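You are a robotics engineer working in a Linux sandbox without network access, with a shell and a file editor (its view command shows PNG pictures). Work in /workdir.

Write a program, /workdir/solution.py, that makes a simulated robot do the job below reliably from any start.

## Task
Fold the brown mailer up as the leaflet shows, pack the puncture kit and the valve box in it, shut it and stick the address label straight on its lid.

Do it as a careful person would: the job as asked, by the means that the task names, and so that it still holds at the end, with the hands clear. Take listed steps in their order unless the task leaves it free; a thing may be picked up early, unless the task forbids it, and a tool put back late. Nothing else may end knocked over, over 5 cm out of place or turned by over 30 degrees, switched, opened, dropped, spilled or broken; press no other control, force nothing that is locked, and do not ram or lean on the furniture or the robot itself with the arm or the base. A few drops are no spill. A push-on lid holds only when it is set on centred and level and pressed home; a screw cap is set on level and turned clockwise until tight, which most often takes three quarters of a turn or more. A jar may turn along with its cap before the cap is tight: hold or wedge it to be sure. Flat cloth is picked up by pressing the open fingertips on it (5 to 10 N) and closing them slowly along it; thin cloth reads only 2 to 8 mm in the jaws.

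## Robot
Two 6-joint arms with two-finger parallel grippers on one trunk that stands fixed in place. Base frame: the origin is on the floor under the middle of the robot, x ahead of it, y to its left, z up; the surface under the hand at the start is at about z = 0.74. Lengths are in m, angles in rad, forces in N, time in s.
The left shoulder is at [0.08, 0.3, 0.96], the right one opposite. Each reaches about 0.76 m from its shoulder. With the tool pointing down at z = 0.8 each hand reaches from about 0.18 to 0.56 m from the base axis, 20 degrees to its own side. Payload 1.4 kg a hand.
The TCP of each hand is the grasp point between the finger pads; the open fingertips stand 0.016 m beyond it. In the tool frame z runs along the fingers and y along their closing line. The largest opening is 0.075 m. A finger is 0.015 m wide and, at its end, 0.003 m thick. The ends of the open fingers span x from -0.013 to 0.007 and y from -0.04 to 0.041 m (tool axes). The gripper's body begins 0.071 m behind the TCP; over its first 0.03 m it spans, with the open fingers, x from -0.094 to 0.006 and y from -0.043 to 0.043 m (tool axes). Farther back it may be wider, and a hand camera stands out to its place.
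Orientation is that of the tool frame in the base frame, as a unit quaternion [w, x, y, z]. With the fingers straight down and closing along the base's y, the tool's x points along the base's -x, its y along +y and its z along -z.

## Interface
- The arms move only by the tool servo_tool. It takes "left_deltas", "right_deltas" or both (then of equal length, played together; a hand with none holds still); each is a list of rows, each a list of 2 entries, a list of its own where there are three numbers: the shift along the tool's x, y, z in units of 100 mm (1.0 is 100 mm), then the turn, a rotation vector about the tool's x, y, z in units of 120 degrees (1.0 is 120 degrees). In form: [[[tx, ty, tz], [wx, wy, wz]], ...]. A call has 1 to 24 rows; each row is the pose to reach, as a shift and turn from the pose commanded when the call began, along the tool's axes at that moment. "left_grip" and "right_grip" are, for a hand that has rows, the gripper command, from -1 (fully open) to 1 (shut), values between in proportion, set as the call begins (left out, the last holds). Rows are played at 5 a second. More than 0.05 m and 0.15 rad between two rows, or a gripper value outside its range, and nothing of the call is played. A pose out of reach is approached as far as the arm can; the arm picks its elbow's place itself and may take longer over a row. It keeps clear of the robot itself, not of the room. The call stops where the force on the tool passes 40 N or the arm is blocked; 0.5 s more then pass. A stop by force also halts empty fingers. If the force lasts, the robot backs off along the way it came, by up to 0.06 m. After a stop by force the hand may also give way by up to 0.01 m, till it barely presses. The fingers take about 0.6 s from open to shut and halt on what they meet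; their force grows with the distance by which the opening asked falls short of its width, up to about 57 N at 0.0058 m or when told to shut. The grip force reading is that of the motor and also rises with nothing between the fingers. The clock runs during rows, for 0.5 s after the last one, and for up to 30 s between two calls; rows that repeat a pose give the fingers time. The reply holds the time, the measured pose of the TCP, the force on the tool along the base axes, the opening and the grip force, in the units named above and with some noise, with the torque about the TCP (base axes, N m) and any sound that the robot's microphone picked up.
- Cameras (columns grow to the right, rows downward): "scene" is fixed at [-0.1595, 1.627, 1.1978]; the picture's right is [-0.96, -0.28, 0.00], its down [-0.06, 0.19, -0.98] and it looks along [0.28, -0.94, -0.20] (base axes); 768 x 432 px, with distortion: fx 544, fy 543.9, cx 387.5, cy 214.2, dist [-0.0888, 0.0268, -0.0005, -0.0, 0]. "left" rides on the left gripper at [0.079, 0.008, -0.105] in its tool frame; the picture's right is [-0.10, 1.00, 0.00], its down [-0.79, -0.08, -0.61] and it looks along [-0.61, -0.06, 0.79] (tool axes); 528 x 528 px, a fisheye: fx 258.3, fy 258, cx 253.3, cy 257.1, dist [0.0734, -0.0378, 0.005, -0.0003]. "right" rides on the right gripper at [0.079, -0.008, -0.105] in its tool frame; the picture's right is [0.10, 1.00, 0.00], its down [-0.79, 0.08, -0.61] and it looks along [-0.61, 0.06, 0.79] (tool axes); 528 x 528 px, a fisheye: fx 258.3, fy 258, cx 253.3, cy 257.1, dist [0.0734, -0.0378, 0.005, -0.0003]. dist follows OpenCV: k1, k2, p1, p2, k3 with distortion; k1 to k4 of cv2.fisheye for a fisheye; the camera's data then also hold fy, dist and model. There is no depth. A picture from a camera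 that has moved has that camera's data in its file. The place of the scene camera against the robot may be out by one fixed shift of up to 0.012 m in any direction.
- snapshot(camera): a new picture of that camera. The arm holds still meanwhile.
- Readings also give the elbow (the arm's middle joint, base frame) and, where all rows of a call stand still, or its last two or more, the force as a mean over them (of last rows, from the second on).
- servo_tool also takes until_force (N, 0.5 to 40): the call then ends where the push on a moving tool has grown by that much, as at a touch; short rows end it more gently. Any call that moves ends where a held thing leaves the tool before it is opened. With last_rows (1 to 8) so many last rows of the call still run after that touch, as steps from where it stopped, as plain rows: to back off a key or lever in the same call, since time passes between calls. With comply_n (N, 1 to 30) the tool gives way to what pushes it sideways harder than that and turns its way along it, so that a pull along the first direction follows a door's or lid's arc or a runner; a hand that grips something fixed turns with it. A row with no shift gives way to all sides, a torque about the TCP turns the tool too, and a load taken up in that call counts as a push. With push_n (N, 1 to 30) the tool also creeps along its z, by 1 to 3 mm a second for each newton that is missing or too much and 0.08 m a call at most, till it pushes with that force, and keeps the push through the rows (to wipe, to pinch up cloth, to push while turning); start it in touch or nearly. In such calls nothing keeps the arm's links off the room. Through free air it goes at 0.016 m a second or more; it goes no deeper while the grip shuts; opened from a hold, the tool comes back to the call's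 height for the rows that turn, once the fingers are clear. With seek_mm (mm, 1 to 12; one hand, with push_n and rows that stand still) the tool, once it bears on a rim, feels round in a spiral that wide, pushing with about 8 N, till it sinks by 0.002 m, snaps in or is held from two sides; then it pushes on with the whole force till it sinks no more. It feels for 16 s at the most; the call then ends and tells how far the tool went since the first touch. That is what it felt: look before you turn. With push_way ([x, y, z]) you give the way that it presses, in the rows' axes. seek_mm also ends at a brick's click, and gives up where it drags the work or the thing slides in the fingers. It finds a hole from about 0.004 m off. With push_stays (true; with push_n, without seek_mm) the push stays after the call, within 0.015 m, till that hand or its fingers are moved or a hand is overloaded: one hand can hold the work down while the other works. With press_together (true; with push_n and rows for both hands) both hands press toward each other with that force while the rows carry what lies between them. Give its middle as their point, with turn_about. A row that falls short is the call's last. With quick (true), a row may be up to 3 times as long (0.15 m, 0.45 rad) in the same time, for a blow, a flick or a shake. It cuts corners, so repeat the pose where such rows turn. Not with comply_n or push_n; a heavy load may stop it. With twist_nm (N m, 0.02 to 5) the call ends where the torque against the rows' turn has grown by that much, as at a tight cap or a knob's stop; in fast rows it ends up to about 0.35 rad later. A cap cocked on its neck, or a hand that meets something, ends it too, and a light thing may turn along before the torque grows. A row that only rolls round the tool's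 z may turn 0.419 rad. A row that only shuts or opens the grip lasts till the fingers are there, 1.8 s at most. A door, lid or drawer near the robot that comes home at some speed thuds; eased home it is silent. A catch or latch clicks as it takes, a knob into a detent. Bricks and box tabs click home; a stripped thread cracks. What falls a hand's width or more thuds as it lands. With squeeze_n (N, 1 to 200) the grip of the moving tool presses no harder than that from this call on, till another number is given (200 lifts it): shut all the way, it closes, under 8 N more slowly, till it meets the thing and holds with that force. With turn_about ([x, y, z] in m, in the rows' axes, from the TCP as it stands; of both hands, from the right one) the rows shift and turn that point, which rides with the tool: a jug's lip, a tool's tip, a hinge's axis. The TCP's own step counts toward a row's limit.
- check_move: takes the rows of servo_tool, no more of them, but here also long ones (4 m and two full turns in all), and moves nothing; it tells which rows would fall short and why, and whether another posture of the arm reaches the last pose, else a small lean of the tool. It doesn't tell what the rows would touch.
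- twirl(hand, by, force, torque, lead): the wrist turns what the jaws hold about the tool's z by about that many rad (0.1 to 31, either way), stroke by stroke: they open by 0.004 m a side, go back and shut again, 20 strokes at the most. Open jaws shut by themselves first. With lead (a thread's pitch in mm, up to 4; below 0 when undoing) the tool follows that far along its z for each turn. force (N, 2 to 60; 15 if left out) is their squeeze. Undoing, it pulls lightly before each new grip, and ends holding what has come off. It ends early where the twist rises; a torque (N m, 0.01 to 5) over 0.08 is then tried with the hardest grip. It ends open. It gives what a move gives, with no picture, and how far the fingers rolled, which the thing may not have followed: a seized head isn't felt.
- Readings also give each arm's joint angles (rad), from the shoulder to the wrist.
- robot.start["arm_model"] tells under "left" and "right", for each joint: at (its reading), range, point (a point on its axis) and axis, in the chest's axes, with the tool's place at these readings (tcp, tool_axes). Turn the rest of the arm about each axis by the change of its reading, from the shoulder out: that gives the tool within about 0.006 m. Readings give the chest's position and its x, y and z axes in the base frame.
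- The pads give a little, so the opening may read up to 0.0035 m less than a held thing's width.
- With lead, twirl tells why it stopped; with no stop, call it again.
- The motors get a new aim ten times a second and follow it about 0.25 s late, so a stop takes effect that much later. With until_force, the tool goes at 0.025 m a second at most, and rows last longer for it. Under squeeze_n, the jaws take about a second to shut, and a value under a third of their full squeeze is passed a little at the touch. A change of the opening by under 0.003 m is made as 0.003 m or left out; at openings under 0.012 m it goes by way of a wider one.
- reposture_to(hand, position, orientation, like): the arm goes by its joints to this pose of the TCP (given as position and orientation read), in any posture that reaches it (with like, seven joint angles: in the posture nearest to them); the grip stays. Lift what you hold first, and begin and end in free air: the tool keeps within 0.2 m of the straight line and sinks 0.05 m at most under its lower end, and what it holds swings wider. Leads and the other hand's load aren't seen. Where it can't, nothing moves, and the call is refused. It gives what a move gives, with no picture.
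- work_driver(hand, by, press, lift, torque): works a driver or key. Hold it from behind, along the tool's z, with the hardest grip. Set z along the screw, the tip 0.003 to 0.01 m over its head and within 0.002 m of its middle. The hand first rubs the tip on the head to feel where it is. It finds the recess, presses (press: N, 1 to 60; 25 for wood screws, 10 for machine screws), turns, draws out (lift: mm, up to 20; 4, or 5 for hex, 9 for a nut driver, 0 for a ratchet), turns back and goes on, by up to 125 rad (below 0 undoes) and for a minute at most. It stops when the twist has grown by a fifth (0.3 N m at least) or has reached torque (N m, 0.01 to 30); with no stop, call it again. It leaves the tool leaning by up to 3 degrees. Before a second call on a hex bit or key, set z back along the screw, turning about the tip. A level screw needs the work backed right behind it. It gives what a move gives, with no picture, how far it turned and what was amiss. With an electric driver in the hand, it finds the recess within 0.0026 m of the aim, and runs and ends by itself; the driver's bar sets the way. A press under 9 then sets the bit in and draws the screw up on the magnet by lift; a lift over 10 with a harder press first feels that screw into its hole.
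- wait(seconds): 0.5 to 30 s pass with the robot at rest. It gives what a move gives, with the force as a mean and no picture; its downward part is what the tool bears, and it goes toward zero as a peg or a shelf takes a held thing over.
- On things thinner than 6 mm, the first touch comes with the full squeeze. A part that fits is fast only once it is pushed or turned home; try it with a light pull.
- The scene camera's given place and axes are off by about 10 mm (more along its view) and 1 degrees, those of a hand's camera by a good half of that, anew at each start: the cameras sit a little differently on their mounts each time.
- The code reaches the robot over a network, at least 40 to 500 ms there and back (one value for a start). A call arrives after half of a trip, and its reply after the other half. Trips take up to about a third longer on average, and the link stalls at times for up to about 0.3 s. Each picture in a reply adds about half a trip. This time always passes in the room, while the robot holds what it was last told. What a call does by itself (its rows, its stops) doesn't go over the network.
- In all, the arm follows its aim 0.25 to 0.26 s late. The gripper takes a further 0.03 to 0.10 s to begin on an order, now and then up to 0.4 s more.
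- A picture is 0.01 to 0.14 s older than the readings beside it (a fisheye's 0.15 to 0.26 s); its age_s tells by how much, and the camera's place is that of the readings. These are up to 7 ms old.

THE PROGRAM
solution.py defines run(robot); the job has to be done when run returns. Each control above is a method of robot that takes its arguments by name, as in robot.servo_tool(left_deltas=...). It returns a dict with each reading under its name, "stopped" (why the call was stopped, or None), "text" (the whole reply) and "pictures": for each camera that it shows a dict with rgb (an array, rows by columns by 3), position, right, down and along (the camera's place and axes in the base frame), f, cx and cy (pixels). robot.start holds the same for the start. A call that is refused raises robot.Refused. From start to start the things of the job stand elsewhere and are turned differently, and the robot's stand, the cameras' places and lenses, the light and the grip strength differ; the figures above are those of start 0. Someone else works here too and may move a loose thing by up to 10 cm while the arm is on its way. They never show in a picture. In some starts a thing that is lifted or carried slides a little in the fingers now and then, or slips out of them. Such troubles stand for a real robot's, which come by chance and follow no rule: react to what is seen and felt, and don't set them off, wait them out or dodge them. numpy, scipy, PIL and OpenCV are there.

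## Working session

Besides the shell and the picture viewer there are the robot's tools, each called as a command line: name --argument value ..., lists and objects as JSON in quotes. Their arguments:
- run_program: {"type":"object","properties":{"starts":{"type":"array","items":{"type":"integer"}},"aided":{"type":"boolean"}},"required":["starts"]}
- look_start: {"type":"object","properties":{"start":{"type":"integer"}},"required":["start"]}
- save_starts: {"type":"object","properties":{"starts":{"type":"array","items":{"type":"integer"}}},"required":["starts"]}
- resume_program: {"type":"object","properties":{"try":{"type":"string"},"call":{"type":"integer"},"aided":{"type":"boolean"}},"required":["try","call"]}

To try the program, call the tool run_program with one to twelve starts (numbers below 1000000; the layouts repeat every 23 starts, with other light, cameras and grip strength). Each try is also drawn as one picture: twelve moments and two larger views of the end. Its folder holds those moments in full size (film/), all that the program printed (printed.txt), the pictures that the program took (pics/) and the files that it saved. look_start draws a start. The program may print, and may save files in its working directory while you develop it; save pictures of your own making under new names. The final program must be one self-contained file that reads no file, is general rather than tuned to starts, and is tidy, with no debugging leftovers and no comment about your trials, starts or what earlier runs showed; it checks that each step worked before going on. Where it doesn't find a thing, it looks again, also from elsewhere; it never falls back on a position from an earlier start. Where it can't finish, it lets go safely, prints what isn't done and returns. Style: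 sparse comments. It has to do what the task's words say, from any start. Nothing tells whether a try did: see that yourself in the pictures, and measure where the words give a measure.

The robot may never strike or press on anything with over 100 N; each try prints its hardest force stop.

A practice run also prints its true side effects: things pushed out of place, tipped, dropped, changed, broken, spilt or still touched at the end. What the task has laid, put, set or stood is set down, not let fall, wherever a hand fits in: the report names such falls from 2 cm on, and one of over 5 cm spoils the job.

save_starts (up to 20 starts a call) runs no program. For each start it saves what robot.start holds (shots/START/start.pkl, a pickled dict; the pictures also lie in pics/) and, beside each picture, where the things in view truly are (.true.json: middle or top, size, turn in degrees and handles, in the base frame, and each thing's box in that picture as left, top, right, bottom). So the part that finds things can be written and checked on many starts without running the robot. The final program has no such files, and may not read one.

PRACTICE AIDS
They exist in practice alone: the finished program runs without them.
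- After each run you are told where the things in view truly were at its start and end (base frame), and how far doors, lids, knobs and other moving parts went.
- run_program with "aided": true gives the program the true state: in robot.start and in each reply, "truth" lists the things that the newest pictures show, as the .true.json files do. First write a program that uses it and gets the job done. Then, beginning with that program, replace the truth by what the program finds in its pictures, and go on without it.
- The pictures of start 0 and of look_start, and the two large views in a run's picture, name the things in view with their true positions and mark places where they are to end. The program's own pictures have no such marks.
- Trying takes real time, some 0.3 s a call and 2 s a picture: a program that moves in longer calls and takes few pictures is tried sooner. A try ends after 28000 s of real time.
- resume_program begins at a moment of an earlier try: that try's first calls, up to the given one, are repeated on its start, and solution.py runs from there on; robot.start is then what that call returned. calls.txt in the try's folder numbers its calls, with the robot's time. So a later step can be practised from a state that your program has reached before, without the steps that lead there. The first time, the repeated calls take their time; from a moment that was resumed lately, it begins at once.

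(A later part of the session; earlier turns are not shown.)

```bash
cd /workdir/dev; ls -la; wc -l *.py; cat p7_job.py
```

```text
total 272
drwxr-xr-x  3 agent agent  4096 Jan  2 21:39 .
drwxr-xr-x 24 agent agent  4096 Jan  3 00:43 ..
-rwxr-xr-x  1 agent agent   420 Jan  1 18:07 build.sh
-rwxr-xr-x  1 agent agent   566 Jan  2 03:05 cl.sh
-rw-r--r--  1 agent agent  1413 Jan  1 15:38 dry.py
-rw-r--r--  1 agent agent  3042 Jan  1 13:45 e15.py
-rw-r--r--  1 agent agent  2182 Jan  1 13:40 e16.py
-rw-r--r--  1 agent agent   809 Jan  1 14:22 e17.py
-rw-r--r--  1 agent agent  2002 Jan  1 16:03 e18.py
-rw-r--r--  1 agent agent   504 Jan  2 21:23 e19.py
-rw-r--r--  1 agent agent  1270 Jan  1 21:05 e20.py
-rwxr-xr-x  1 agent agent   372 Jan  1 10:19 ev.sh
-rwxr-xr-x  1 agent agent  1407 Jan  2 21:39 final.sh
-rw-r--r--  1 agent agent   395 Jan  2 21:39 final_main.py
-rw-r--r--  1 agent agent  1236 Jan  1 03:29 fitarm.py
-rw-r--r--  1 agent agent  2723 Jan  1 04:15 fitcol.py
-rw-r--r--  1 agent agent  2232 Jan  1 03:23 geo.py
-rw-r--r--  1 agent agent  1383 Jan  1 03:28 lay.py
-rwxr-xr-x  1 agent agent   269 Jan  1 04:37 lg.sh
-rw-r--r--  1 agent agent  1096 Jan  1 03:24 meas.py
-rw-r--r--  1 agent agent  2555 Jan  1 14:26 off.py
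drwxr-xr-x  2 agent agent  4096 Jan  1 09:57 old
-rw-r--r--  1 agent agent  2921 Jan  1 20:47 p0_dev.py
-rw-r--r--  1 agent agent 15263 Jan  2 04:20 p1_arm.py
-rw-r--r--  1 agent agent 25836 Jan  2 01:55 p2_eyes.py
-rw-r--r--  1 agent agent 13472 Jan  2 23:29 p3_room.py
-rw-r--r--  1 agent agent 11563 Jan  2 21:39 p4_plan.py
-rw-r--r--  1 agent agent 47515 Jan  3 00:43 p5_steps.py
-rw-r--r--  1 agent agent  6485 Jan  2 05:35 p6_survey.py
-rw-r--r--  1 agent agent 22729 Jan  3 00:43 p7_job.py
-rw-r--r--  1 agent agent  1135 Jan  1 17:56 pics.py
-rw-r--r--  1 agent agent  1011 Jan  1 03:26 show.py
-rw-r--r--  1 agent agent  4652 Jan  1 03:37 vis0.py
-rw-r--r--  1 agent agent  1704 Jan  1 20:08 vt.py
-rw-r--r--  1 agent agent  2615 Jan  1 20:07 vw.py
-rw-r--r--  1 agent agent  3302 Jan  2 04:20 x_common.py
    24 dry.py
    32 e15.py
    38 e16.py
    17 e17.py
    28 e18.py
    14 e19.py
    30 e20.py
    16 final_main.py
    22 fitarm.py
    53 fitcol.py
    45 geo.py
    23 lay.py
    22 meas.py
    48 off.py
    53 p0_dev.py
   381 p1_arm.py
   510 p2_eyes.py
   248 p3_room.py
   240 p4_plan.py
   870 p5_steps.py
   135 p6_survey.py
   438 p7_job.py
    15 pics.py
    18 show.py
    66 vis0.py
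    27 vt.py
    36 vw.py
    58 x_common.py
  3507 total


# ---------------------------------------------------------------- the job

# Hand poses (x, y, z, heading, pitch) from which the table is seen, as for the left hand.
TOURS = (((0.27, 0.34, 0.97, 0, 0), (0.33, 0.33, 1.03, 0, 15), (0.42, 0.2, 1.04, -20, 35), (0.36, 0.05, 1.0, -35, 20)),
         ((0.28, 0.46, 0.94, 30, 0), (0.43, 0.42, 0.96, 10, 15), (0.45, 0.12, 0.96, -30, 25), (0.3, 0.14, 0.95, -40, 0)))


class Hands:
    """Moves and looks in the mailer's frame."""

    def __init__(self, robot):
        self.body = Body(robot)
        self.eyes = Eyes(self.body)
        self.room = Room(self.body, self.eyes)

    @property
    def state(self):
        return self.eyes.x[:STATE].copy()

    def look(self, arm, reaches=(12, 8, 5, 3, 3)):
        """Refine the belief by a picture, which is to show the mailer where it is believed."""
        view, before = self.room.set_off(self.eyes.view(arm)), self.state
        share = self.eyes.fit([view], reaches)
        report(self, share, [view])  # DEV
        if share < MATCH:
            belief = self.eyes.x.copy(), self.eyes.P.copy()
            self.eyes.search([view], before)
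            share = self.eyes.fit([view], reaches[-3:])
            report(self, share, [view])  # DEV
            if share < MATCH + 0.15 or view.expected.sum() < 40:
                self.eyes.adopt(*belief)
            elif travel(before[:3], self.state[:3]) > 0.02:
                raise Moved("mailer")
        return view

    def follow(self, arm, keys, speed, grip=None, **options):
        path = [(*placed(key, self.state), key.push @ rz(-self.state[2])) for key in keys]
        self.body.play({arm: path}, speed, {arm: 1 - 2 * keys[0].gap / WIDE if grip is None else grip}, **options)

    def bear(self, arm, keys, speed=0.05, most=20):
        """Follow the keys against a resistance, pushing harder or softer than they say as it turns out to need."""
        extra = 0
        for key in keys:
            force = np.clip(norm(key.push[0]) + extra, 0.01, most)
            self.follow(arm, [key._replace(push=key.push * force / norm(key.push[0]))], speed)
            extra = force + np.clip(0.8 * arm.shortfall(unit(arm.push[0])), -3, 3) - norm(key.push[0])
            log("    bear %.1f" % force)  # DEV

    def squeeze(self, arm, force, gap=0):
        """Shut the jaws; on something thin they may halt short of the force, and are then told more."""
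        for limit in (force, 1.5 * force, 200):
            self.body.play({arm: [(*arm.aim, arm.push)]}, grips={arm: 1 - 2 * gap * MM / WIDE}, rest=8, squeeze_n=limit)
            if gap or arm.squeeze > 0.6 * force or limit > force and arm.gap > 6 * MM:
                break

    def unclasp(self, arm, gap):
        arm.cargo = None
        self.body.play({arm: [(*arm.aim, arm.push)]}, grips={arm: 1 - 2 * gap * MM / WIDE}, rest=3, squeeze_n=200)

    def dwell(self, seconds):
        self.body.take(self.body.robot.wait(seconds=seconds))

    def approach(self, arm, key):
        """Bring the hand to a key in free air, and set it right by a look from there."""
        self.room.go(arm, *placed(key, self.state), key.gap)
        self.body.settle(arm)
        view = self.look(arm)
        self.follow(arm, [key], 0.03)
        self.body.settle(arm)
        return view

    def bring(self, arm, key, speed):
        """Take what the hand carries to a key over the mailer, even if that is moved meanwhile."""
        for _ in range(3):
            self.room.go(arm, *placed(key, self.state), speed=speed)
            self.body.settle(arm)
            with suppress(Moved):
                return self.look(arm)
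        raise Moved("mailer")

    def park(self, arm):
        if norm(arm.aim[0] - self.room.home(arm)[0]) > 0.02:
            self.room.go(arm, *self.room.home(arm))
        if arm.adrift:
            self.body.resync(arm)

    def leave(self, arm, by=20 * MM * UP):
        """Take the push off and draw the hand back, as far as there is room."""
        tip, R = arm.aim
        tips = tip + np.linspace(1, 0, 6)[:, None] * by
        q = inverse(arm.side, tips, R)
        room = np.minimum(leeway(q), (SHELF.distance(balls(arm.side, q, arm.gap)) - SHELF_MARGIN - RADII).min(-1))
        self.body.play({arm: [(tip, R), (tips[np.argmax(room >= min(room[-1], 0))], R)]}, 0.05)
        self.eyes.moved(2 * MM, 1)

    def tour(self, looks):
        views = []
        for arm in self.body.arms:
            self.park(self.room.other(arm))
            for x, y, z, heading, pitch in looks:
                pose = vec(x, y * arm.side, z), tool(heading * arm.side, pitch)
                if self.room.clearance(arm, inverse(arm.side, *pose), WIDE) > 0.03:
                    self.room.go(arm, *pose, WIDE, 0.2)
                    views.append(self.eyes.view(arm))
        return views

    def seek(self, name, find, views=()):
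        """Find a thing in the views, or else in new ones."""
        found = find(views) if views else None
        for looks in TOURS[bool(views):]:
            if found is None:
                found = find(self.tour(looks))
        if found is None:
            raise GiveUp(f"the {name} is nowhere to be seen")
        return found

    def lookout(self, arm, known):
        """The hand's pose from which a picture would add most to what is known, and what would then be known."""
        shape, view = self.eyes.shape, copy(self.eyes.lens[arm])
        middles = np.array([contour.mean(0) for contour in shape.contours])
        doubt = np.diag(self.eyes.P)[2:STATE - 1] + 1e-4
        target = (middles.mean(0) + doubt @ middles / doubt.sum()) / 2
        R = np.vstack([TILTS] * 3)
        tips = target - np.repeat((0.24, 0.3, 0.36), len(TILTS))[:, None] * R[..., 2] - R @ arm.mount[0]
        q = inverse(arm.side, tips, R)
        some = np.flatnonzero(leeway(q) > 0.1)
        options = [(-np.inf, self.room.home(arm), known)]
        for k in self.room.chance.permutation(some[self.room.clearance(arm, q[some], arm.gap) > 0.05])[:60]:
            view.p, view.R = tips[k] + R[k] @ arm.mount[0], R[k] @ arm.mount[1]
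            then = known + self.eyes.telling(self.room.set_off(view, hide=False))
            worth = np.linalg.slogdet(np.eye(STATE) + self.eyes.P[:STATE, :STATE] @ then)[1]
            options.append((worth - 0.4 * np.abs(q[k] - arm.q).max(), (tips[k], R[k]), then))
        return max(options, key=lambda option: option[0])[1:]

    def inspect(self, before):
        """Look the mailer over with both hands' cameras, from more places if need be; before is its state at the last time."""
        views, known = [], 0
        for attempt in range(3):
            for arm in sorted(self.body.arms, key=lambda arm: -norm(arm.aim[0] - self.room.home(arm)[0])):
                self.park(self.room.other(arm))
                pose, known = self.lookout(arm, known)
                self.room.go(arm, *pose, speed=0.18)
                views.append(self.room.set_off(self.eyes.view(arm)))
            share = self.eyes.recognise(views, before, wide=attempt > 0)
            sync(self, before, share)  # DEV
            if share > 0.7 - 0.07 * attempt:
                self.eyes.former = None
                return views
        raise GiveUp("the mailer doesn't look as it should")


class Job(Hands):
    def __init__(self, robot):
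        super().__init__(robot)
        self.label, self.stuck, self.packed = None, None, {}
        self.tries, self.done, self.angles, self.places = Counter(), set(), {}, {}
        self.goal, self.shifts, self.snags = (None, None), 0, 0

    def find_mailer(self, views):
        for pose in blank_poses(views):
            self.eyes.moved(0.02, 5, pose)
            share = self.eyes.fit(views, (30, 22, 16, 10, 6, 4, 3))
            report(self, share)  # DEV
            if share > MATCH:
                return pose

    def survey(self):
        views = self.tour(TOURS[0])
        self.seek("mailer", self.find_mailer, views)
        self.room.table, leaflet = find_table(views, self.eyes.shape)
        if leaflet:
            self.room.blocks["leaflet"] = leaflet
        self.locate("label", views)
        for name in BOXES:
            self.locate(name, views)

    def spot_label(self, views):
        """The label on its feeder; once it has been taken up, it may be on the lid instead."""
        if self.tries["label label"]:
            self.stuck = label_on_lid(views, self.state)
        return find_label(views, self.room.table) if self.stuck is None else self.label

    def locate(self, name, views=()):
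        if name == "label":
            self.label = label = self.seek(name, self.spot_label, views)
            self.room.blocks["feeder"] = Block(*label.centre[:2] + 0.016 * rz(label.yaw)[:2, 1], label.yaw, (0.125, 0.148, 0.08))
        else:
            self.room.blocks[name] = self.seek(name, partial(find_box, name=name, table=self.room.table), views)

    def calibrate(self):
        """Look at the flat blank from close by, with the hands turned this way and that."""
        for arm in self.body.arms[::-1]:
            self.park(self.room.other(arm))
            side, middle = vec(1, arm.side, 1), self.eyes.shape.at("base", 0, 40)
            for offset, turn in (((0.05, 0.08, 0.1), (-70, 15, 0)), ((0, 0.05, 0.09), (20, 20, -20)), ((0, 0.02, 0.05), (-40, 20, 0))):
                R = tool(*turn * vec(arm.side, 1, arm.side))
                tips = np.linspace(middle + side * offset, side * (0.4, 0.2, TABLE + offset[2]), 20)
                q = inverse(arm.side, tips, np.array([R] * 20))
                fine = (leeway(q) > 0.1) & (self.room.clearance(arm, q, 0.0) > 0.02)
                if fine.any():
                    self.room.go(arm, tips[fine.argmax()], R, 0.0)
                    self.look(arm, (20, 14, 8, 5, 3, 3))

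    def put_aside(self, name, floor, way):
        """Set a box down where it is farthest out of the way, and easy to take up later."""
        block, others = self.room.blocks[name], self.room.without(name).blocks.values()
        spots = []
        for x, y in product(np.arange(0.28, 0.58, 0.025), np.arange(0.3, 0.54, 0.025)):
            spot = Block(x, y, np.arctan2(y - 0.3, x), 2 * block.half)
            outline = spot.outline()
            ease = min(floor.distance(way, outline).min() - 0.02, self.room.on_table(outline).min() - 0.01,
                       *[other.distance(outline).min() - 0.02 for other in others])
            cost = 0.03 * max(0.48 - y, 0) + 0.06 * max(abs(x - 0.42) - 0.06, 0) + 0.5 * max(0.015 - ease, 0)
            if ease > 0:
                spots.append(Move.spot(self.state, *spot.pose, cost))
        spots.sort(key=lambda spot: spot[2])
        for grips in (Move.PLAIN, Move.AWKWARD) if spots else ():
            plan = Move(self.state, name, block, spots[:16], Move.LIFT, grips).best(self.room, self.state)
            log("PLAN aside", name, len(spots), "%.1f" % (plan.score * 1e3), plan.way and plan.way[1:])  # DEV
            if plan.score > (6 if grips is Move.PLAIN else -3) * MM:
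                plan.step.perform(self, *plan[2:])
                return True
        return False

    def shift(self, way):
        """Take the mailer as far along the way as one grip allows."""
        kind = Carry if self.eyes.angle("front") > 60 > self.eyes.angle("lid") else Slide
        options = []
        for share in (1, 0.7, 0.5, 0.35, 0.2):
            options.append(kind(self.room, self.state, way[:max(int(share * len(way)), 2)]))
            if options[-1].score > 0.014:
                break
        best = max(options, key=lambda option: option.score + 0.01 * travel(way[0], option.poses[-1]))
        log("PLAN", kind.__name__, "%.1f" % (best.score * 1e3), way[0] * (1e3, 1e3, deg(1)), best.poses[-1] * (1e3, 1e3, deg(1)), len(best.poses), len(way))  # DEV
        if best.score > 0:
            best.do(self)
        return best.score > 0

    def make_room(self, steps):
        """Shift the mailer, or a box that is in its way, if that gives the steps room that they lack."""
        step, (title, goal) = steps[0], self.goal
        self.shifts += 1
        if self.shifts > 8 or lack_of_room(steps, self.room, self.state, 5 * MM) <= (4 if title == step.title else 2) * MM:
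            return False
        floor = Floor(self.room.without(*BOXES), self.state)
        if title != step.title or travel(floor.start, goal) < 0.008:
            goal = floor.place_for(steps)
        self.goal = step.title, goal
        way = floor.way_to(goal) if travel(floor.start, goal) > 0.008 else floor.start[None]
        gaps = {name: floor.distance(way, self.room.blocks[name].outline()).min() for name in BOXES if name not in self.packed}
        lack, without_boxes = (lack_of_room(steps, room, way[-1]) for room in (self.room, floor.room))
        reach = 0.07 if lack > max(without_boxes, 0) + 3 * MM else 0.02 if len(way) > 1 else 0
        in_the_way = [name for name in sorted(gaps, key=gaps.get) if gaps[name] < reach]
        if not in_the_way and isinstance(step, Pack) and lack > 4 * MM:
            in_the_way, self.goal = list(gaps), (None, None)
        if in_the_way:
            return any(self.put_aside(name, floor, way) for name in in_the_way)
        return len(way) > 1 and self.shift(way)

    def perform(self, step):
        plan, self.goal, self.shifts = step.best(self.room, self.state), (None, None), 0
        title, step = step.title, plan.step
        self.tries[title] += 1
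        self.places[title] = self.state[:3]
        log("PLAN", type(step).__name__, step.name, "%.1f" % (plan.score * 1e3), plan.arm and plan.arm.name, describe(plan))  # DEV
        if self.tries[title] > 6:
            raise GiveUp(f"the step '{title}' doesn't come off")
        if plan.score < -5 * MM:
            raise Snag(f"no room for the step '{title}'")
        clicks = self.body.clicks
        try:
            step.perform(self, *plan[2:])
        except Snag:
            for name in step.after:
                self.eyes.loosen(name, 30)
            raise
        finally:
            if self.body.clicks > clicks and isinstance(step, (Roll, Seat)):
                self.eyes.fix("front", "back", *[name + step.name[-2:] for name in ("outer", "top", "inner", "front_ear", "back_ear")])
        self.done.add(title)
        self.angles[title] = step.angle

    def overbend(self, title, angle, rest, most):
        """How far to bend a crease so that it springs back to rest: further, if the last time left it a little short."""
        short = rest - self.eyes.angle(title.split()[1])
        return min(self.angles.get(title, angle) + (title in self.done and 0 < short < 25) * min(short / 0.6, 12), most)

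    def rolled(self, end):
        outer, top, inner = (self.eyes.angle(name + end) for name in ("outer", "top", "inner"))
        return outer > 78 and outer + top + inner > 250

    def fold_walls(self):
        state, angle, bend = self.state, self.eyes.angle, self.overbend
        if angle("back") < 24 or angle("front") < 7:
            prised = bent(state, front=max(10, angle("front")))
            tilted = bent(prised, back=max(35, angle("back")))
            return ([Prise(state, bend("prise front", 28, 11, 45))] * int(angle("front") < 7)
                    + [Tilt(prised, bend("tilt back", 82, 34, 90))] * int(angle("back") < 24)
                    + [Front(tilted, 140), Back(bent(tilted, front=82), 155)])
        if angle("front") < 60 and max(angle("front_ear_l"), angle("front_ear_r")) < 30:
            return [Front(state, bend("front front", 140, 80, 155))]
        if angle("back") < 88 - 3 * self.tries["back back"] and max(angle("back_ear_l"), angle("back_ear_r")) < 30:
            return [Back(state, bend("back back", 155, 90, 164))]
        for name in ("front_ear_l", "front_ear_r", "back_ear_l", "back_ear_r"):
            if angle(name) < 75:
                return [Ear(state, name, bend("ear " + name, 150, 88, 160))]

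    def roll_sides(self):
        state, lid, back = self.state, self.eyes.angle("lid"), self.eyes.angle("back")
        for end, other in (("_r", "_l"), ("_l", "_r")):
            if not self.rolled(end):
                # The side has to pass in front of the lid's wing, and over the back wall's ear.
                wing = self.eyes.angle("wing" + end)
                if wing > 12 + 4 * self.tries["wing wing" + end]:
                    return [Wing(state, "wing" + end, -min(25 + 0.55 * wing, 70))]
                if lid > 3 + 2 * (self.tries["pinch tuck"] - self.tries["roll inner" + end]):
                    return [Pinch([state], "tuck", [(x, 256) for x in (-20, 0, 20)], wall="lid", angle=-12)]
                allowed = 2 * self.tries["pinch back_ear_r"]
                if not 84 - allowed < back < 93.5 - lid + allowed and not self.rolled(other):
                    return [Either(*[Pinch([state], "back_ear" + e, [(s * 110, 82), (s * 118, 82)], wall="back", angle=92 - max(lid, 0) if back < 88 else 85)
                                     for s, e in ((1, "_r"), (-1, "_l"))])]
                return [Roll(state, end)]
            if "seat top" + end not in self.done:
                return [Seat(state, end)]
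            if "top" + end not in self.eyes.fixed and self.tries["roll inner" + end] < 4:
                return [Roll(state, end)]

    def pack_boxes(self):
        for name in BOXES:
            if name not in self.packed:
                x = [place - np.sign(place) * 58 for place in self.packed.values()] + [29]
                return [Pack(self.state, name, self.room.blocks[name], np.clip(x[0], -36, 36))]

    def shut_lid(self):
        state, angle = self.state, self.eyes.angle
        if angle("lid") < 30:
            for name in ("wing_r", "wing_l"):
                if angle(name) < 91 - 2 * self.tries["wing " + name]:
                    return [Wing(state, name, self.overbend("wing " + name, 158, 95, 164))]
            if angle("tuck") < 35:
                return [Crease(state, 92)]
        if angle("lid") < 72:
            return [Shut(state), Label(bent(state, lid=90, tuck=90), self.label)]
        if "dab lid" not in self.done or angle("lid") < 84 - 3 * self.tries["dab lid"]:
            return [Dab(state, "lid", [(0, -45)], 10, 70)]

    def stick_label(self):
        if self.stuck is None:
            return [Label(self.state, self.label)]
        if "dab label" not in self.done:
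            x, y, yaw = self.stuck
            return [Dab(self.state, "label", [np.clip((x, y) + along * polar(deg(yaw) + 90), -50, 50) for along in (48, 29, 10, -10, -29, -48)], 8, 44)]

    def next_steps(self):
        """The leaflet's next step by how the mailer lies now, followed by others that are to have room in the same place."""
        if self.eyes.angle("rock") > 8:
            return [Flatten(self.state)]
        sides_up = self.rolled("_r") or self.rolled("_l")
        return (not sides_up and self.fold_walls()) or self.roll_sides() or self.pack_boxes() or self.shut_lid() or self.stick_label()

    def take_stock(self, before):
        """See how the mailer and the boxes lie."""
        for name in NAMES[1:]:
            hidden = name in ("tuck", "wing_r", "wing_l") and self.eyes.angle("lid") > 80
            self.eyes.loosen(name, 0.5 if hidden else 6 if self.eyes.angle(name) > 5 else 2)
        views = self.inspect(before)
        for name in BOXES:
            if name not in self.packed:
                seen = find_box(views, name, self.room.table)
                if name not in self.room.blocks or seen and norm(seen.centre - self.room.blocks[name].centre) > 0.008:
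                    self.locate(name, views)
                x, y, _ = rz(-self.state[2]) @ (self.room.blocks[name].centre - self.eyes.shape.t[0]) / MM
                if self.rolled("_r") and self.rolled("_l") and abs(x) < 55 and abs(y) < 40:
                    self.packed[name] = x
                    del self.room.blocks[name]
        if self.tries["label label"] and self.stuck is None:
            self.stuck = label_on_lid(views, self.state)

    def let_go(self):
        """Put back what the hands carry, open them where they are, and draw them back."""
        for arm in sorted(self.body.arms, key=lambda arm: arm not in self.body.busy):
            if arm.cargo is not None and arm.gap > 0.02:
                tip, R = arm.taken
                self.room.go(arm, tip + 0.02 * UP, R)
                self.body.play({arm: [(tip, R, wrench(-2 * UP))]}, 0.03)
                self.unclasp(arm, 75)
            if norm(arm.aim[0] - self.room.home(arm)[0]) > 0.02:
                gap, holding = arm.gap / MM, MM < arm.gap < 0.02 or arm.cargo is not None
                self.unclasp(arm, gap + 20 * holding)
                if holding or self.room.clearance(arm, inverse(arm.side, *arm.aim), arm.gap) < 0.01:
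                    self.leave(arm, -(0.065 if gap > 1 else 0.035) * arm.aim[1][:, 2])
            self.park(arm)

    def recover(self, snag):
        print("trying again:", type(snag).__name__.lower(), snag)
        log("SNAG", type(snag).__name__, snag)  # DEV
        self.snags += not isinstance(snag, Moved)
        self.let_go()
        if isinstance(snag, Missing):
            self.room.blocks.pop(str(snag), None)
            self.locate(str(snag))

    def persist(self, action, snag=None):
        for _ in range(5):
            try:
                if snag:
                    self.recover(snag)
                return action()
            except Snag as another:
                snag = another
        raise GiveUp(f"the arms can't get on ({snag})")

    def advance(self):
        """Take one step on; False when none is left."""
        before, steps, snag = self.state, self.next_steps(), None
        if not steps:
            return False
        tries = self.tries[steps[0].title]
        self.room.whim = min(0.15 * (self.snags + tries), 0.9)
        self.room.shunned = self.places[steps[0].title] if tries in (3, 5) else None
        steps[0].need += 2 * MM * min(self.snags, 4)
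        try:
            if not self.make_room(steps):
                self.perform(steps[0])
            self.snags = 0
        except Snag as trouble:
            snag = trouble
        self.persist(partial(self.take_stock, before), snag)
        return True

    def undone(self):
        parts = {"the mailer isn't folded": self.rolled("_r") and self.rolled("_l"),
                 **{f"the {name} isn't packed": name in self.packed for name in BOXES},
                 "the lid isn't shut": "dab lid" in self.done and self.eyes.angle("lid") >= 72,
                 "the label isn't stuck on straight": "dab label" in self.done and abs(self.stuck[2]) < rad(5)}
        return [part for part, done in parts.items() if not done]
```

```bash
cd /workdir/dev; grep -n "^class \|^def " p5_steps.py; sed -n '/^class Move/,/^class Crease/p' p5_steps.py
```

```text
5:class Side:
19:def sides(out, alongs, pitches=(-20, -10, 0, 10, 20, 30)):
23:def slack(key):
27:def with_parts(name):
31:class Press(Hold):
49:class Pinch(Hold):
100:def handle(states, force=0):
105:def on_side_wall(states):
109:class Slide:
168:class Carry:
190:class Prise(Step):
227:def finger_skin():
239:def spring_back(angle):
243:def strain(ease):
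247:def easiest_paths(ease, turning):
264:class Fold(Step):
388:class Front(Fold):
400:class Tilt(Fold):
413:class Flatten(Step):
433:class Back(Fold):
444:class Ear(Fold):
467:class Wing(Fold):
479:class Roll(Step):
560:class Seat(Step):
583:class Move(Step):
681:class Pack(Move):
690:class Crease(Pinch):
716:class Shut(Step):
778:class Dab(Step):
801:class Label(Step):
class Move(Step):
    """A small box is taken by its long sides and set down at one of the spots (centre, axes, cost), given in the mailer's frame."""
    need, LIFT = 0.008, 19
    # The hand's pitch, how far off the box's middle it grips (mm), and by how much its jaws are askew.
    PLAIN, AWKWARD = list(product((-15, 0, 15, 30), (0, -12), [0])), list(product((-30, -15, 0, 15), (-22, 0, 22), (-20, 0, 20)))

    def __init__(self, state, name, block, spots, height, grips):
        self.name, self.block, self.height = name, block, height
        self.lying = self.spot(state, *block.pose)
        ways = [Grip(spot, flip, *grip) for spot, flip, grip in product(spots, (0, 180), grips)]
        keys = stacked([stacked([self.at_start(way, 50), self.at_start(way), self.at_end(way, height), self.at_end(way, wider=8)]) for way in ways])
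        room = 6 * MM + 2 * from_card(hand_balls(*keys[:3]), [state], skip=3).min(1)
        costs = [way.spot[2] + 1e-4 * abs(way.along) + 4e-4 * abs(way.skew) for way in ways]
        self.offer(ways, keys, [state] * 4, np.minimum(room, 0.03) - costs, len(ways))

    @staticmethod
    def spot(state, x, y, yaw, cost=0):
        return rz(-state[2]) @ vec(x - state[0], y - state[1], 8 * MM), rz(yaw - state[2]), cost

    def key(self, way, centre, R, gap, push=0):
        tip = centre + R @ vec(way.along, 0, 6 * np.sin(rad(abs(way.pitch))) - 6) * MM
        return Key(tip, R @ tool(way.skew, way.pitch), gap, wrench(-push * UP))

    def at_start(self, way, lift=0):
        return self.key(way, self.lying[0] + lift * MM * UP, self.lying[1] @ rz(rad(way.flip)), WIDE)

    def at_end(self, way, lift=0, wider=0, push=0):
        centre, R, _ = way.spot
        return self.key(way, centre + lift * MM * (UP - R[:, 0] / 5), R, 2 * self.block.half[1] + wider * MM, push)

    def frames(self, pose):
        """Wherever the mailer might be put, the box stays where it is."""
        return np.array([self.states[0][:3]] * 2 + [pose[:3]] * 2)

    def best(self, room, pose, least=-1):
        return super().best(room.without(self.name), pose, least)

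    def sight(self, job, view, within=0.03):
        """Find the box in a view from close by; it is to be where it is believed."""
        block, believed = find_box([view], self.name, job.room.table), job.room.blocks[self.name]
        if block is None:
            raise Missing(self.name)
        block.yaw = believed.yaw + wrap(2 * (block.yaw - believed.yaw)) / 2
        job.room.blocks[self.name] = block
        log("  sight", self.name, (block.pose - believed.pose) * (1e3, 1e3, deg(1)))  # DEV
        if travel(block.pose, believed.pose) > within:
            raise Moved(self.name)
        self.block, self.lying = block, self.spot(job.state, *block.pose)

    def in_hand(self, job, arm, way, gripped):
        """The way, corrected for where along the jaws the box now sits; gripped is the view when they shut on it."""
        view, block = job.eyes.view(arm, cargo=True), copy(self.block)
        view.p, view.R = gripped.p, gripped.R
        share = block.trace(view, box_colour(view, self.name), 0.05, (20, 12, 8, 5, 3), 2 * MM)
        slid = (block.centre - self.block.centre) @ rz(self.block.yaw + rad(way.flip))[:, 0] / MM
        log("  in hand", share, slid)  # DEV
        self.check_grip(arm, way)
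        return way._replace(along=way.along - slid * (share > 0.5))

    def check_grip(self, arm, way):
        if not -7 < (arm.gap - 2 * self.block.half[1]) / MM < 7 + abs(way.skew) / 2:
            raise Missing(self.name)

    def reach(self, job, arm, way):
        """Bring the open jaws down round the box, once it is seen to lie still and to leave them room."""
        planned = self.block.pose
        self.sight(job, job.approach(arm, self.at_start(way, 50)))
        self.sight(job, job.eyes.view(arm), 0.012)
        low = inverse(arm.side, *placed(self.at_start(way, 10), job.state))
        if travel(planned, self.block.pose) > 0.008 and job.room.without(self.name).clearance(arm, low, WIDE) < 0:
            raise Moved(self.name)
        for lift in (30, 15, 0):
            job.follow(arm, [self.at_start(way, lift)], 0.04)
            job.body.settle(arm)
            if norm(arm.tip - arm.aim[0]) > 7 * MM:
                job.follow(arm, [self.at_start(way, 50)], 0.04)
                raise Snag(f"something is in the way of the {self.name}")

    def do(self, job, arm, way, seat):
        self.reach(job, arm, way)
        job.squeeze(arm, 9)
        self.check_grip(arm, way)
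        gripped = job.eyes.view(arm)
        arm.cargo, arm.taken = (job.room.blocks.pop(self.name).frame() - arm.aim[0]) @ arm.aim[1], arm.aim
        job.follow(arm, [self.at_start(way, self.LIFT)], 0.04, 1)
        job.bring(arm, self.at_end(way, self.height), 0.14)
        way = self.in_hand(job, arm, way, gripped)
        job.follow(arm, [self.at_end(way, self.height - 5)], 0.03, 1)
        job.body.settle(arm, within=1.5 * MM)
        job.follow(arm, [self.at_end(way, 10), self.at_end(way, push=2)], 0.04, 1)
        job.unclasp(arm, arm.gap / MM + 9)
        centre, R = placed(Key(*way.spot[:2], 0, 0), job.state)
        job.room.blocks[self.name] = Block(*centre[:2], np.arctan2(R[1, 0], R[0, 0]), 2 * self.block.half)
        job.follow(arm, [self.at_end(way, max(self.height, 50), 9)], 0.05)
        job.unclasp(arm, 75)
        self.sight(job, job.eyes.view(arm))


class Pack(Move):
    """A box goes into one half of the mailer, the hand leaning off the side wall and the lid."""
    spots = [(0.42, 0.08, -90)]

    def __init__(self, state, name, block, x):
        spot = vec(x, 6, 15) * MM, rz(np.pi / 2) @ rx(rad(-10 * np.sign(x))), 0
        super().__init__(state, name, block, [spot], 80, product((20, 25, 30, 35), (0, -12), [0]))


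class Crease(Pinch):
```

```bash
cd /workdir/dev; cat p4_plan.py | sed -n 1,140p; cat e19.py x_common.py final_main.py build.sh
```

```text
# ---------------------------------------------------------------- choosing how to do a step

# A fingertip pose in the mailer's frame, with the jaws' gap and the force to exert.
Key = namedtuple("Key", "tip R gap push")
Plan = namedtuple("Plan", "score step arm way seat")
TILTS = np.array([tool(*a) for a in product(range(0, 360, 30), (-20, 0, 20, 40), (-45, -30, -15, 0, 15, 30, 45))])
TURNS = np.arccos(np.clip((np.einsum("aij,bij->ab", TILTS, TILTS) - 1) / 2, -1, 1))
ENOUGH = 0.02


def stacked(keys):
    return Key(*map(np.array, zip(*keys)))


def pick(keys, index):
    return Key(*(a[index] for a in keys))


def placed(key, pose):
    """The key's fingertip pose in the room, for a mailer at pose (x, y, yaw)."""
    turn = rz(pose[..., 2])
    return apply(turn, key.tip) + pose[..., :3] * vec(1, 1, 0) + TABLE * UP, turn @ key.R


def stylus(point, R, push=(0, 0, 0)):
    """The shut fingers with their lowest corner at point (mm)."""
    corner = -6 * np.tanh(20 * R[..., 2:, 0]) * R[..., 0]
    return Key((np.asarray(point) - corner) * MM, R, 0.0, wrench(push))


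def bent(state, **angles):
    state = state.copy()
    for name, angle in angles.items():
        state[2 + INDEX[name]] = rad(angle)
    return state


def local_shape(state):
    return Shape(np.r_[0, 0, 0, state[3:]])


def from_card(centres, states, without=(), skip=0):
    """Room between balls in the mailer's frame and the card in any of the states; skip leaves the fingertips out."""
    keep = np.flatnonzero((np.arange(centres.shape[-2]) >= FINGERS) | (np.arange(centres.shape[-2]) % (FINGERS // 2) >= skip))
    points = centres[..., keep, :] + TABLE * UP
    near = np.min([card_distance(local_shape(state), points, without) for state in states], 0)
    return (np.minimum(near, points[..., 2] - TABLE) - RADII[keep]).min(-1)


def ease_at(room, arm, keys, pose):
    """The room that an arm has at the keys, and the balls that it fills, and the same with its links where they are commanded to."""
    q = inverse(arm.side, *placed(keys, pose))
    told = q + joint_loads(arm.side, q, keys.push @ rz(-pose[..., 2])) * (1 / STIFFNESS + FLEX)
    centres, as_told = balls(arm.side, q, keys.gap), balls(arm.side, told, keys.gap)
    ease = np.minimum.reduce([0.1 * leeway(q), leeway(q), 0.1 * leeway(told) + 0.01, room.free(centres),
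                              (SHELF.distance(as_told) - SHELF_MARGIN - RADII).min(-1)])
    return ease, centres, np.where(LINK[:, None], as_told, centres)


def links_from_card(centres, state, pose):
    return (card_distance(Shape(np.r_[pose[:3], state[3:]]), centres[..., LINK, :]) - RADII[LINK]).min(-1)


class Step:
    """One piece of work: the ways to go about it, the keys of each, and how the other hand may hold the mailer."""
    hold, angle, after = None, None, {}
    # The room that it wants, and poses of the mailer (x, y, yaw in degrees) near which it tends to have it.
    need, spots = 0.016, [(0.42, 0.04, -90)]

    @property
    def title(self):
        return f"{type(self).__name__.lower()} {self.name}"

    def offer(self, ways, keys, states, merit, choices=60):
        """Keep the ways for which the mailer itself leaves most room; each key goes with a state of the mailer."""
        best = np.argsort(-merit)[:min(choices, (merit > 0).sum() + 1)]
        self.ways, self.keys, self.states, self.merit = [ways[k] for k in best], pick(keys, best), states, merit[best]

    def frames(self, pose):
        return pose

    def ease(self, room, arm, keys, pose):
        ease, centres, as_told = ease_at(room, arm, keys, self.frames(pose))
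        links = [links_from_card(centres[:, k], state, pose) for k, state in enumerate(self.states)]
        return np.minimum(ease, np.transpose(links)), as_told

    def candidates(self, room, arm, pose):
        ease, centres = self.ease(room, arm, self.keys, pose)
        return [(min(e, ENOUGH, m) + 0.1 * (min(e, 0.05) + m), arm, *rest)
                for e, m, *rest in zip(ease.min(1), self.merit, self.ways, centres)]

    def headroom(self, pose):
        """The room that the card itself has to swing in under the robot's shelf."""
        points = np.vstack([contour for state in self.states for contour in Shape(np.r_[pose[:3], state[3:]]).contours])
        return SHELF.distance(points).min() - 0.035

    def best(self, room, pose, least=-1):
        """The plan with most room; below least, its score is only an upper bound."""
        found = [way for arm in room.body.arms for way in self.candidates(room, arm, pose)]
        best, seats, headroom = Plan(-1, self, None, None, None), {}, self.headroom(pose)
        for score, arm, way, worker in sorted([(room.swayed(f[0]), *f[1:]) for f in found], key=lambda f: -f[0])[:10]:
            score, seat = min(score, headroom), None
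            if self.hold and score > max(best.score, least):
                if arm not in seats:
                    seats[arm] = self.hold.seats(room, room.other(arm), pose, self.states[::2])
                some, ease, centres = seats[arm]
                ease = room.swayed(np.min([ease] + [apart(centres, pose) for pose in worker], 0))
                seat = self.hold.ways[some[ease.argmax()]]
                score = min(score, min(ease.max(), ENOUGH) + 0.2 * ease.max())
            if score > best.score:
                best = Plan(score, self, arm, way, seat)
        return best

    def perform(self, job, arm, way, seat):
        holder = job.room.other(arm)
        job.park(arm if self.hold else holder)
        if self.hold:
            self.hold.take(job, holder, seat)
        self.do(job, arm, way, seat)
        job.eyes.expect(10, **self.after)
        if self.hold:
            job.park(arm)
            self.hold.release(job, holder, seat)


class Either:
    """Steps that do the same; whichever has most room is taken."""

    def __init__(self, *steps):
        self.steps, self.title, self.need, self.spots = steps, steps[0].title, steps[0].need, steps[0].spots

    def best(self, room, pose, least=-1):
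        return max((step.best(room, pose, least) for step in self.steps), key=lambda plan: plan.score)


class Hold(Step):
    """Ways for a hand to keep the mailer in place; the last key of each is the one that is held."""

def main():
    try:
        if not RESUME: J.persist(J.survey); J.persist(J.calibrate); mark("cal"); J.n = 0
        if not hasattr(J, "places"): J.places = {}
        for _ in range(STOP):
            J.n = getattr(J, "n", 0) + 1
            if J.n > 70 or not J.advance(): break
            mark("m%d" % J.n)
        J.persist(J.let_go); print("done", J.n, J.undone(), J.stuck)
    except Exception as e:
        import traceback; log(traceback.format_exc()); print("FAILED", repr(e))


RESUME = None


RESUME = None
def tilt(R): return "b", np.round(-R[:, 2], 2).tolist(), "cam", np.round(R[:, 0], 2).tolist()
def describe(plan):
    def d(w):
        if w is None: return ""
        if isinstance(w, Key): return f"{np.round(w.tip.reshape(-1, 3)[0] * 1e3)} {hpl(w.R.reshape(-1, 3, 3)[0])}"
        if isinstance(w, Grip): return str(w[1:])
        if isinstance(w, tuple) and len(w) == 2 and isinstance(w[0], Key): return " ".join("%d/%d/%d" % hpl(R) for R in w[0].R[::2])
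        if isinstance(w, np.ndarray): return str(hpl(w))
        if hasattr(w, "__dict__"): return str([v for k, v in vars(w).items() if np.isscalar(v)])
        return str([d(v) if hasattr(v, "__dict__") else v for v in w])
    return d(plan.way) + " seat " + d(plan.seat)
def hpl(R):
    h, l, p = Rotation.from_matrix(R @ DOWN.T).as_euler("ZXY", degrees=True); return round(h), round(-p), round(l)
def errors(job):
    x = job.eyes.x; t = true_pose() if "brown mailer" in TRUTH else x[:3]
    bad = {k: (round(job.eyes.angle(k)), round(TRUTH[k]["now"])) for k in NAMES[1:] if k in FRESH and abs(job.eyes.angle(k) - TRUTH[k]["now"]) > 2.5}
    return "off", (x[:2] - t[:2]) * 1e3, "%.1f" % deg(wrap(x[2] - t[2])), bad
def report(job, share, views=()):
    log("  fit %.2f" % share, [int(v.expected.sum()) for v in views], *errors(job))
def sync(job, before, share):
    if TRUTH: peek()
    log("  SEEN %.2f" % share, job.state[:3] * (1e3, 1e3, deg(1)), {k: round(job.eyes.angle(k)) for k, i in list(INDEX.items())[1:] if abs(job.eyes.angle(k) - deg(before[2 + i])) > 2}, *errors(job), "clicks", job.body.clicks)
    true = bent(job.state, **{k: TRUTH[k]["now"] for k in NAMES[1:] if k in TRUTH})
    pickle.dump(dict(sync=true, seen=job.state, before=before, truth=dict(TRUTH)), open("s_%04d.pkl" % CALLS[0], "wb"))
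def record(eyes, view, picture):
    if not CALLS[0]: return
    d = {k: v for k, v in vars(view).items() if k not in ("rgb", "arm", "clear", "backdrop")}
    pickle.dump(dict(view=d, side=view.arm.side, mount=view.arm.mount, png=cv2.imencode(".png", np.asarray(picture["rgb"]))[1], clear=np.packbits(view.clear),
                     x=eyes.x, P=eyes.P, truth=dict(TRUTH), fresh=list(FRESH), why=sys._getframe(2).f_code.co_name), open("v_%04d.pkl" % CALLS[0], "wb"))
def peek(camera="scene"):
    B.hear(B.robot.snapshot(camera=camera))
def mark(name):
    J.body.robot = None
    for v in E.lens.values(): v.rgb = None
    import sys, types
    m = sys.modules.setdefault(Job.__module__, types.ModuleType(Job.__module__))
    for k, v in list(globals().items()):
        if isinstance(v, type) and not hasattr(m, k): setattr(m, k, v)
    pickle.dump((CALLS[0], J, dict(TRUTH), dict(LASTT)), open(name + ".pkl", "wb"))
    J.body.robot = SPY
    log("MARK", name, CALLS[0])
def run(robot):
    global B, E, J, SPY
    SPY = Spy(robot)
    if RESUME:
        import base64, io
        class U(pickle.Unpickler):
            def find_class(s, m, n): return globals()[n] if n in globals() and not m.startswith("numpy") else super().find_class(m, n)
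        CALLS[0], J, t, l = U(io.BytesIO(base64.b64decode(RESUME))).load()
        TRUTH.update(t); LASTT.update(l); J.body.robot = SPY
    else:
        J = Job(SPY)
    B, E = J.body, J.eyes
    try: main()
    finally: pickle.dump(REC, open('rec.pkl', 'wb'))


def run(robot):
    job = Job(robot)
    try:
        job.persist(job.survey)
        job.persist(job.calibrate)
        for _ in range(70):
            if not job.advance():
                break
    except Exception as reason:
        print("giving up:", repr(reason))
    with suppress(GiveUp):
        job.persist(job.let_go)
    for part in job.undone():
        print("not done:", part)
#!/bin/bash
# build.sh main.py [run start mark]
cd /workdir/dev
cat p1_arm.py p0_dev.py p[2-9]_*.py x_common.py $1 > ../solution.py
if [ -n "$2" ]; then f=$(ls ../runs/$(printf %03d $2)_start$3/$4.pkl); echo "RESUME = '$(base64 -w0 $f)'" >> ../solution.py; echo $f; grep -h "MARK $4 " $(dirname $f)/log.txt; fi
echo "STOP = ${STOP:-99}" >> ../solution.py
python3 -c "import ast;ast.parse(open('../solution.py').read())"
```

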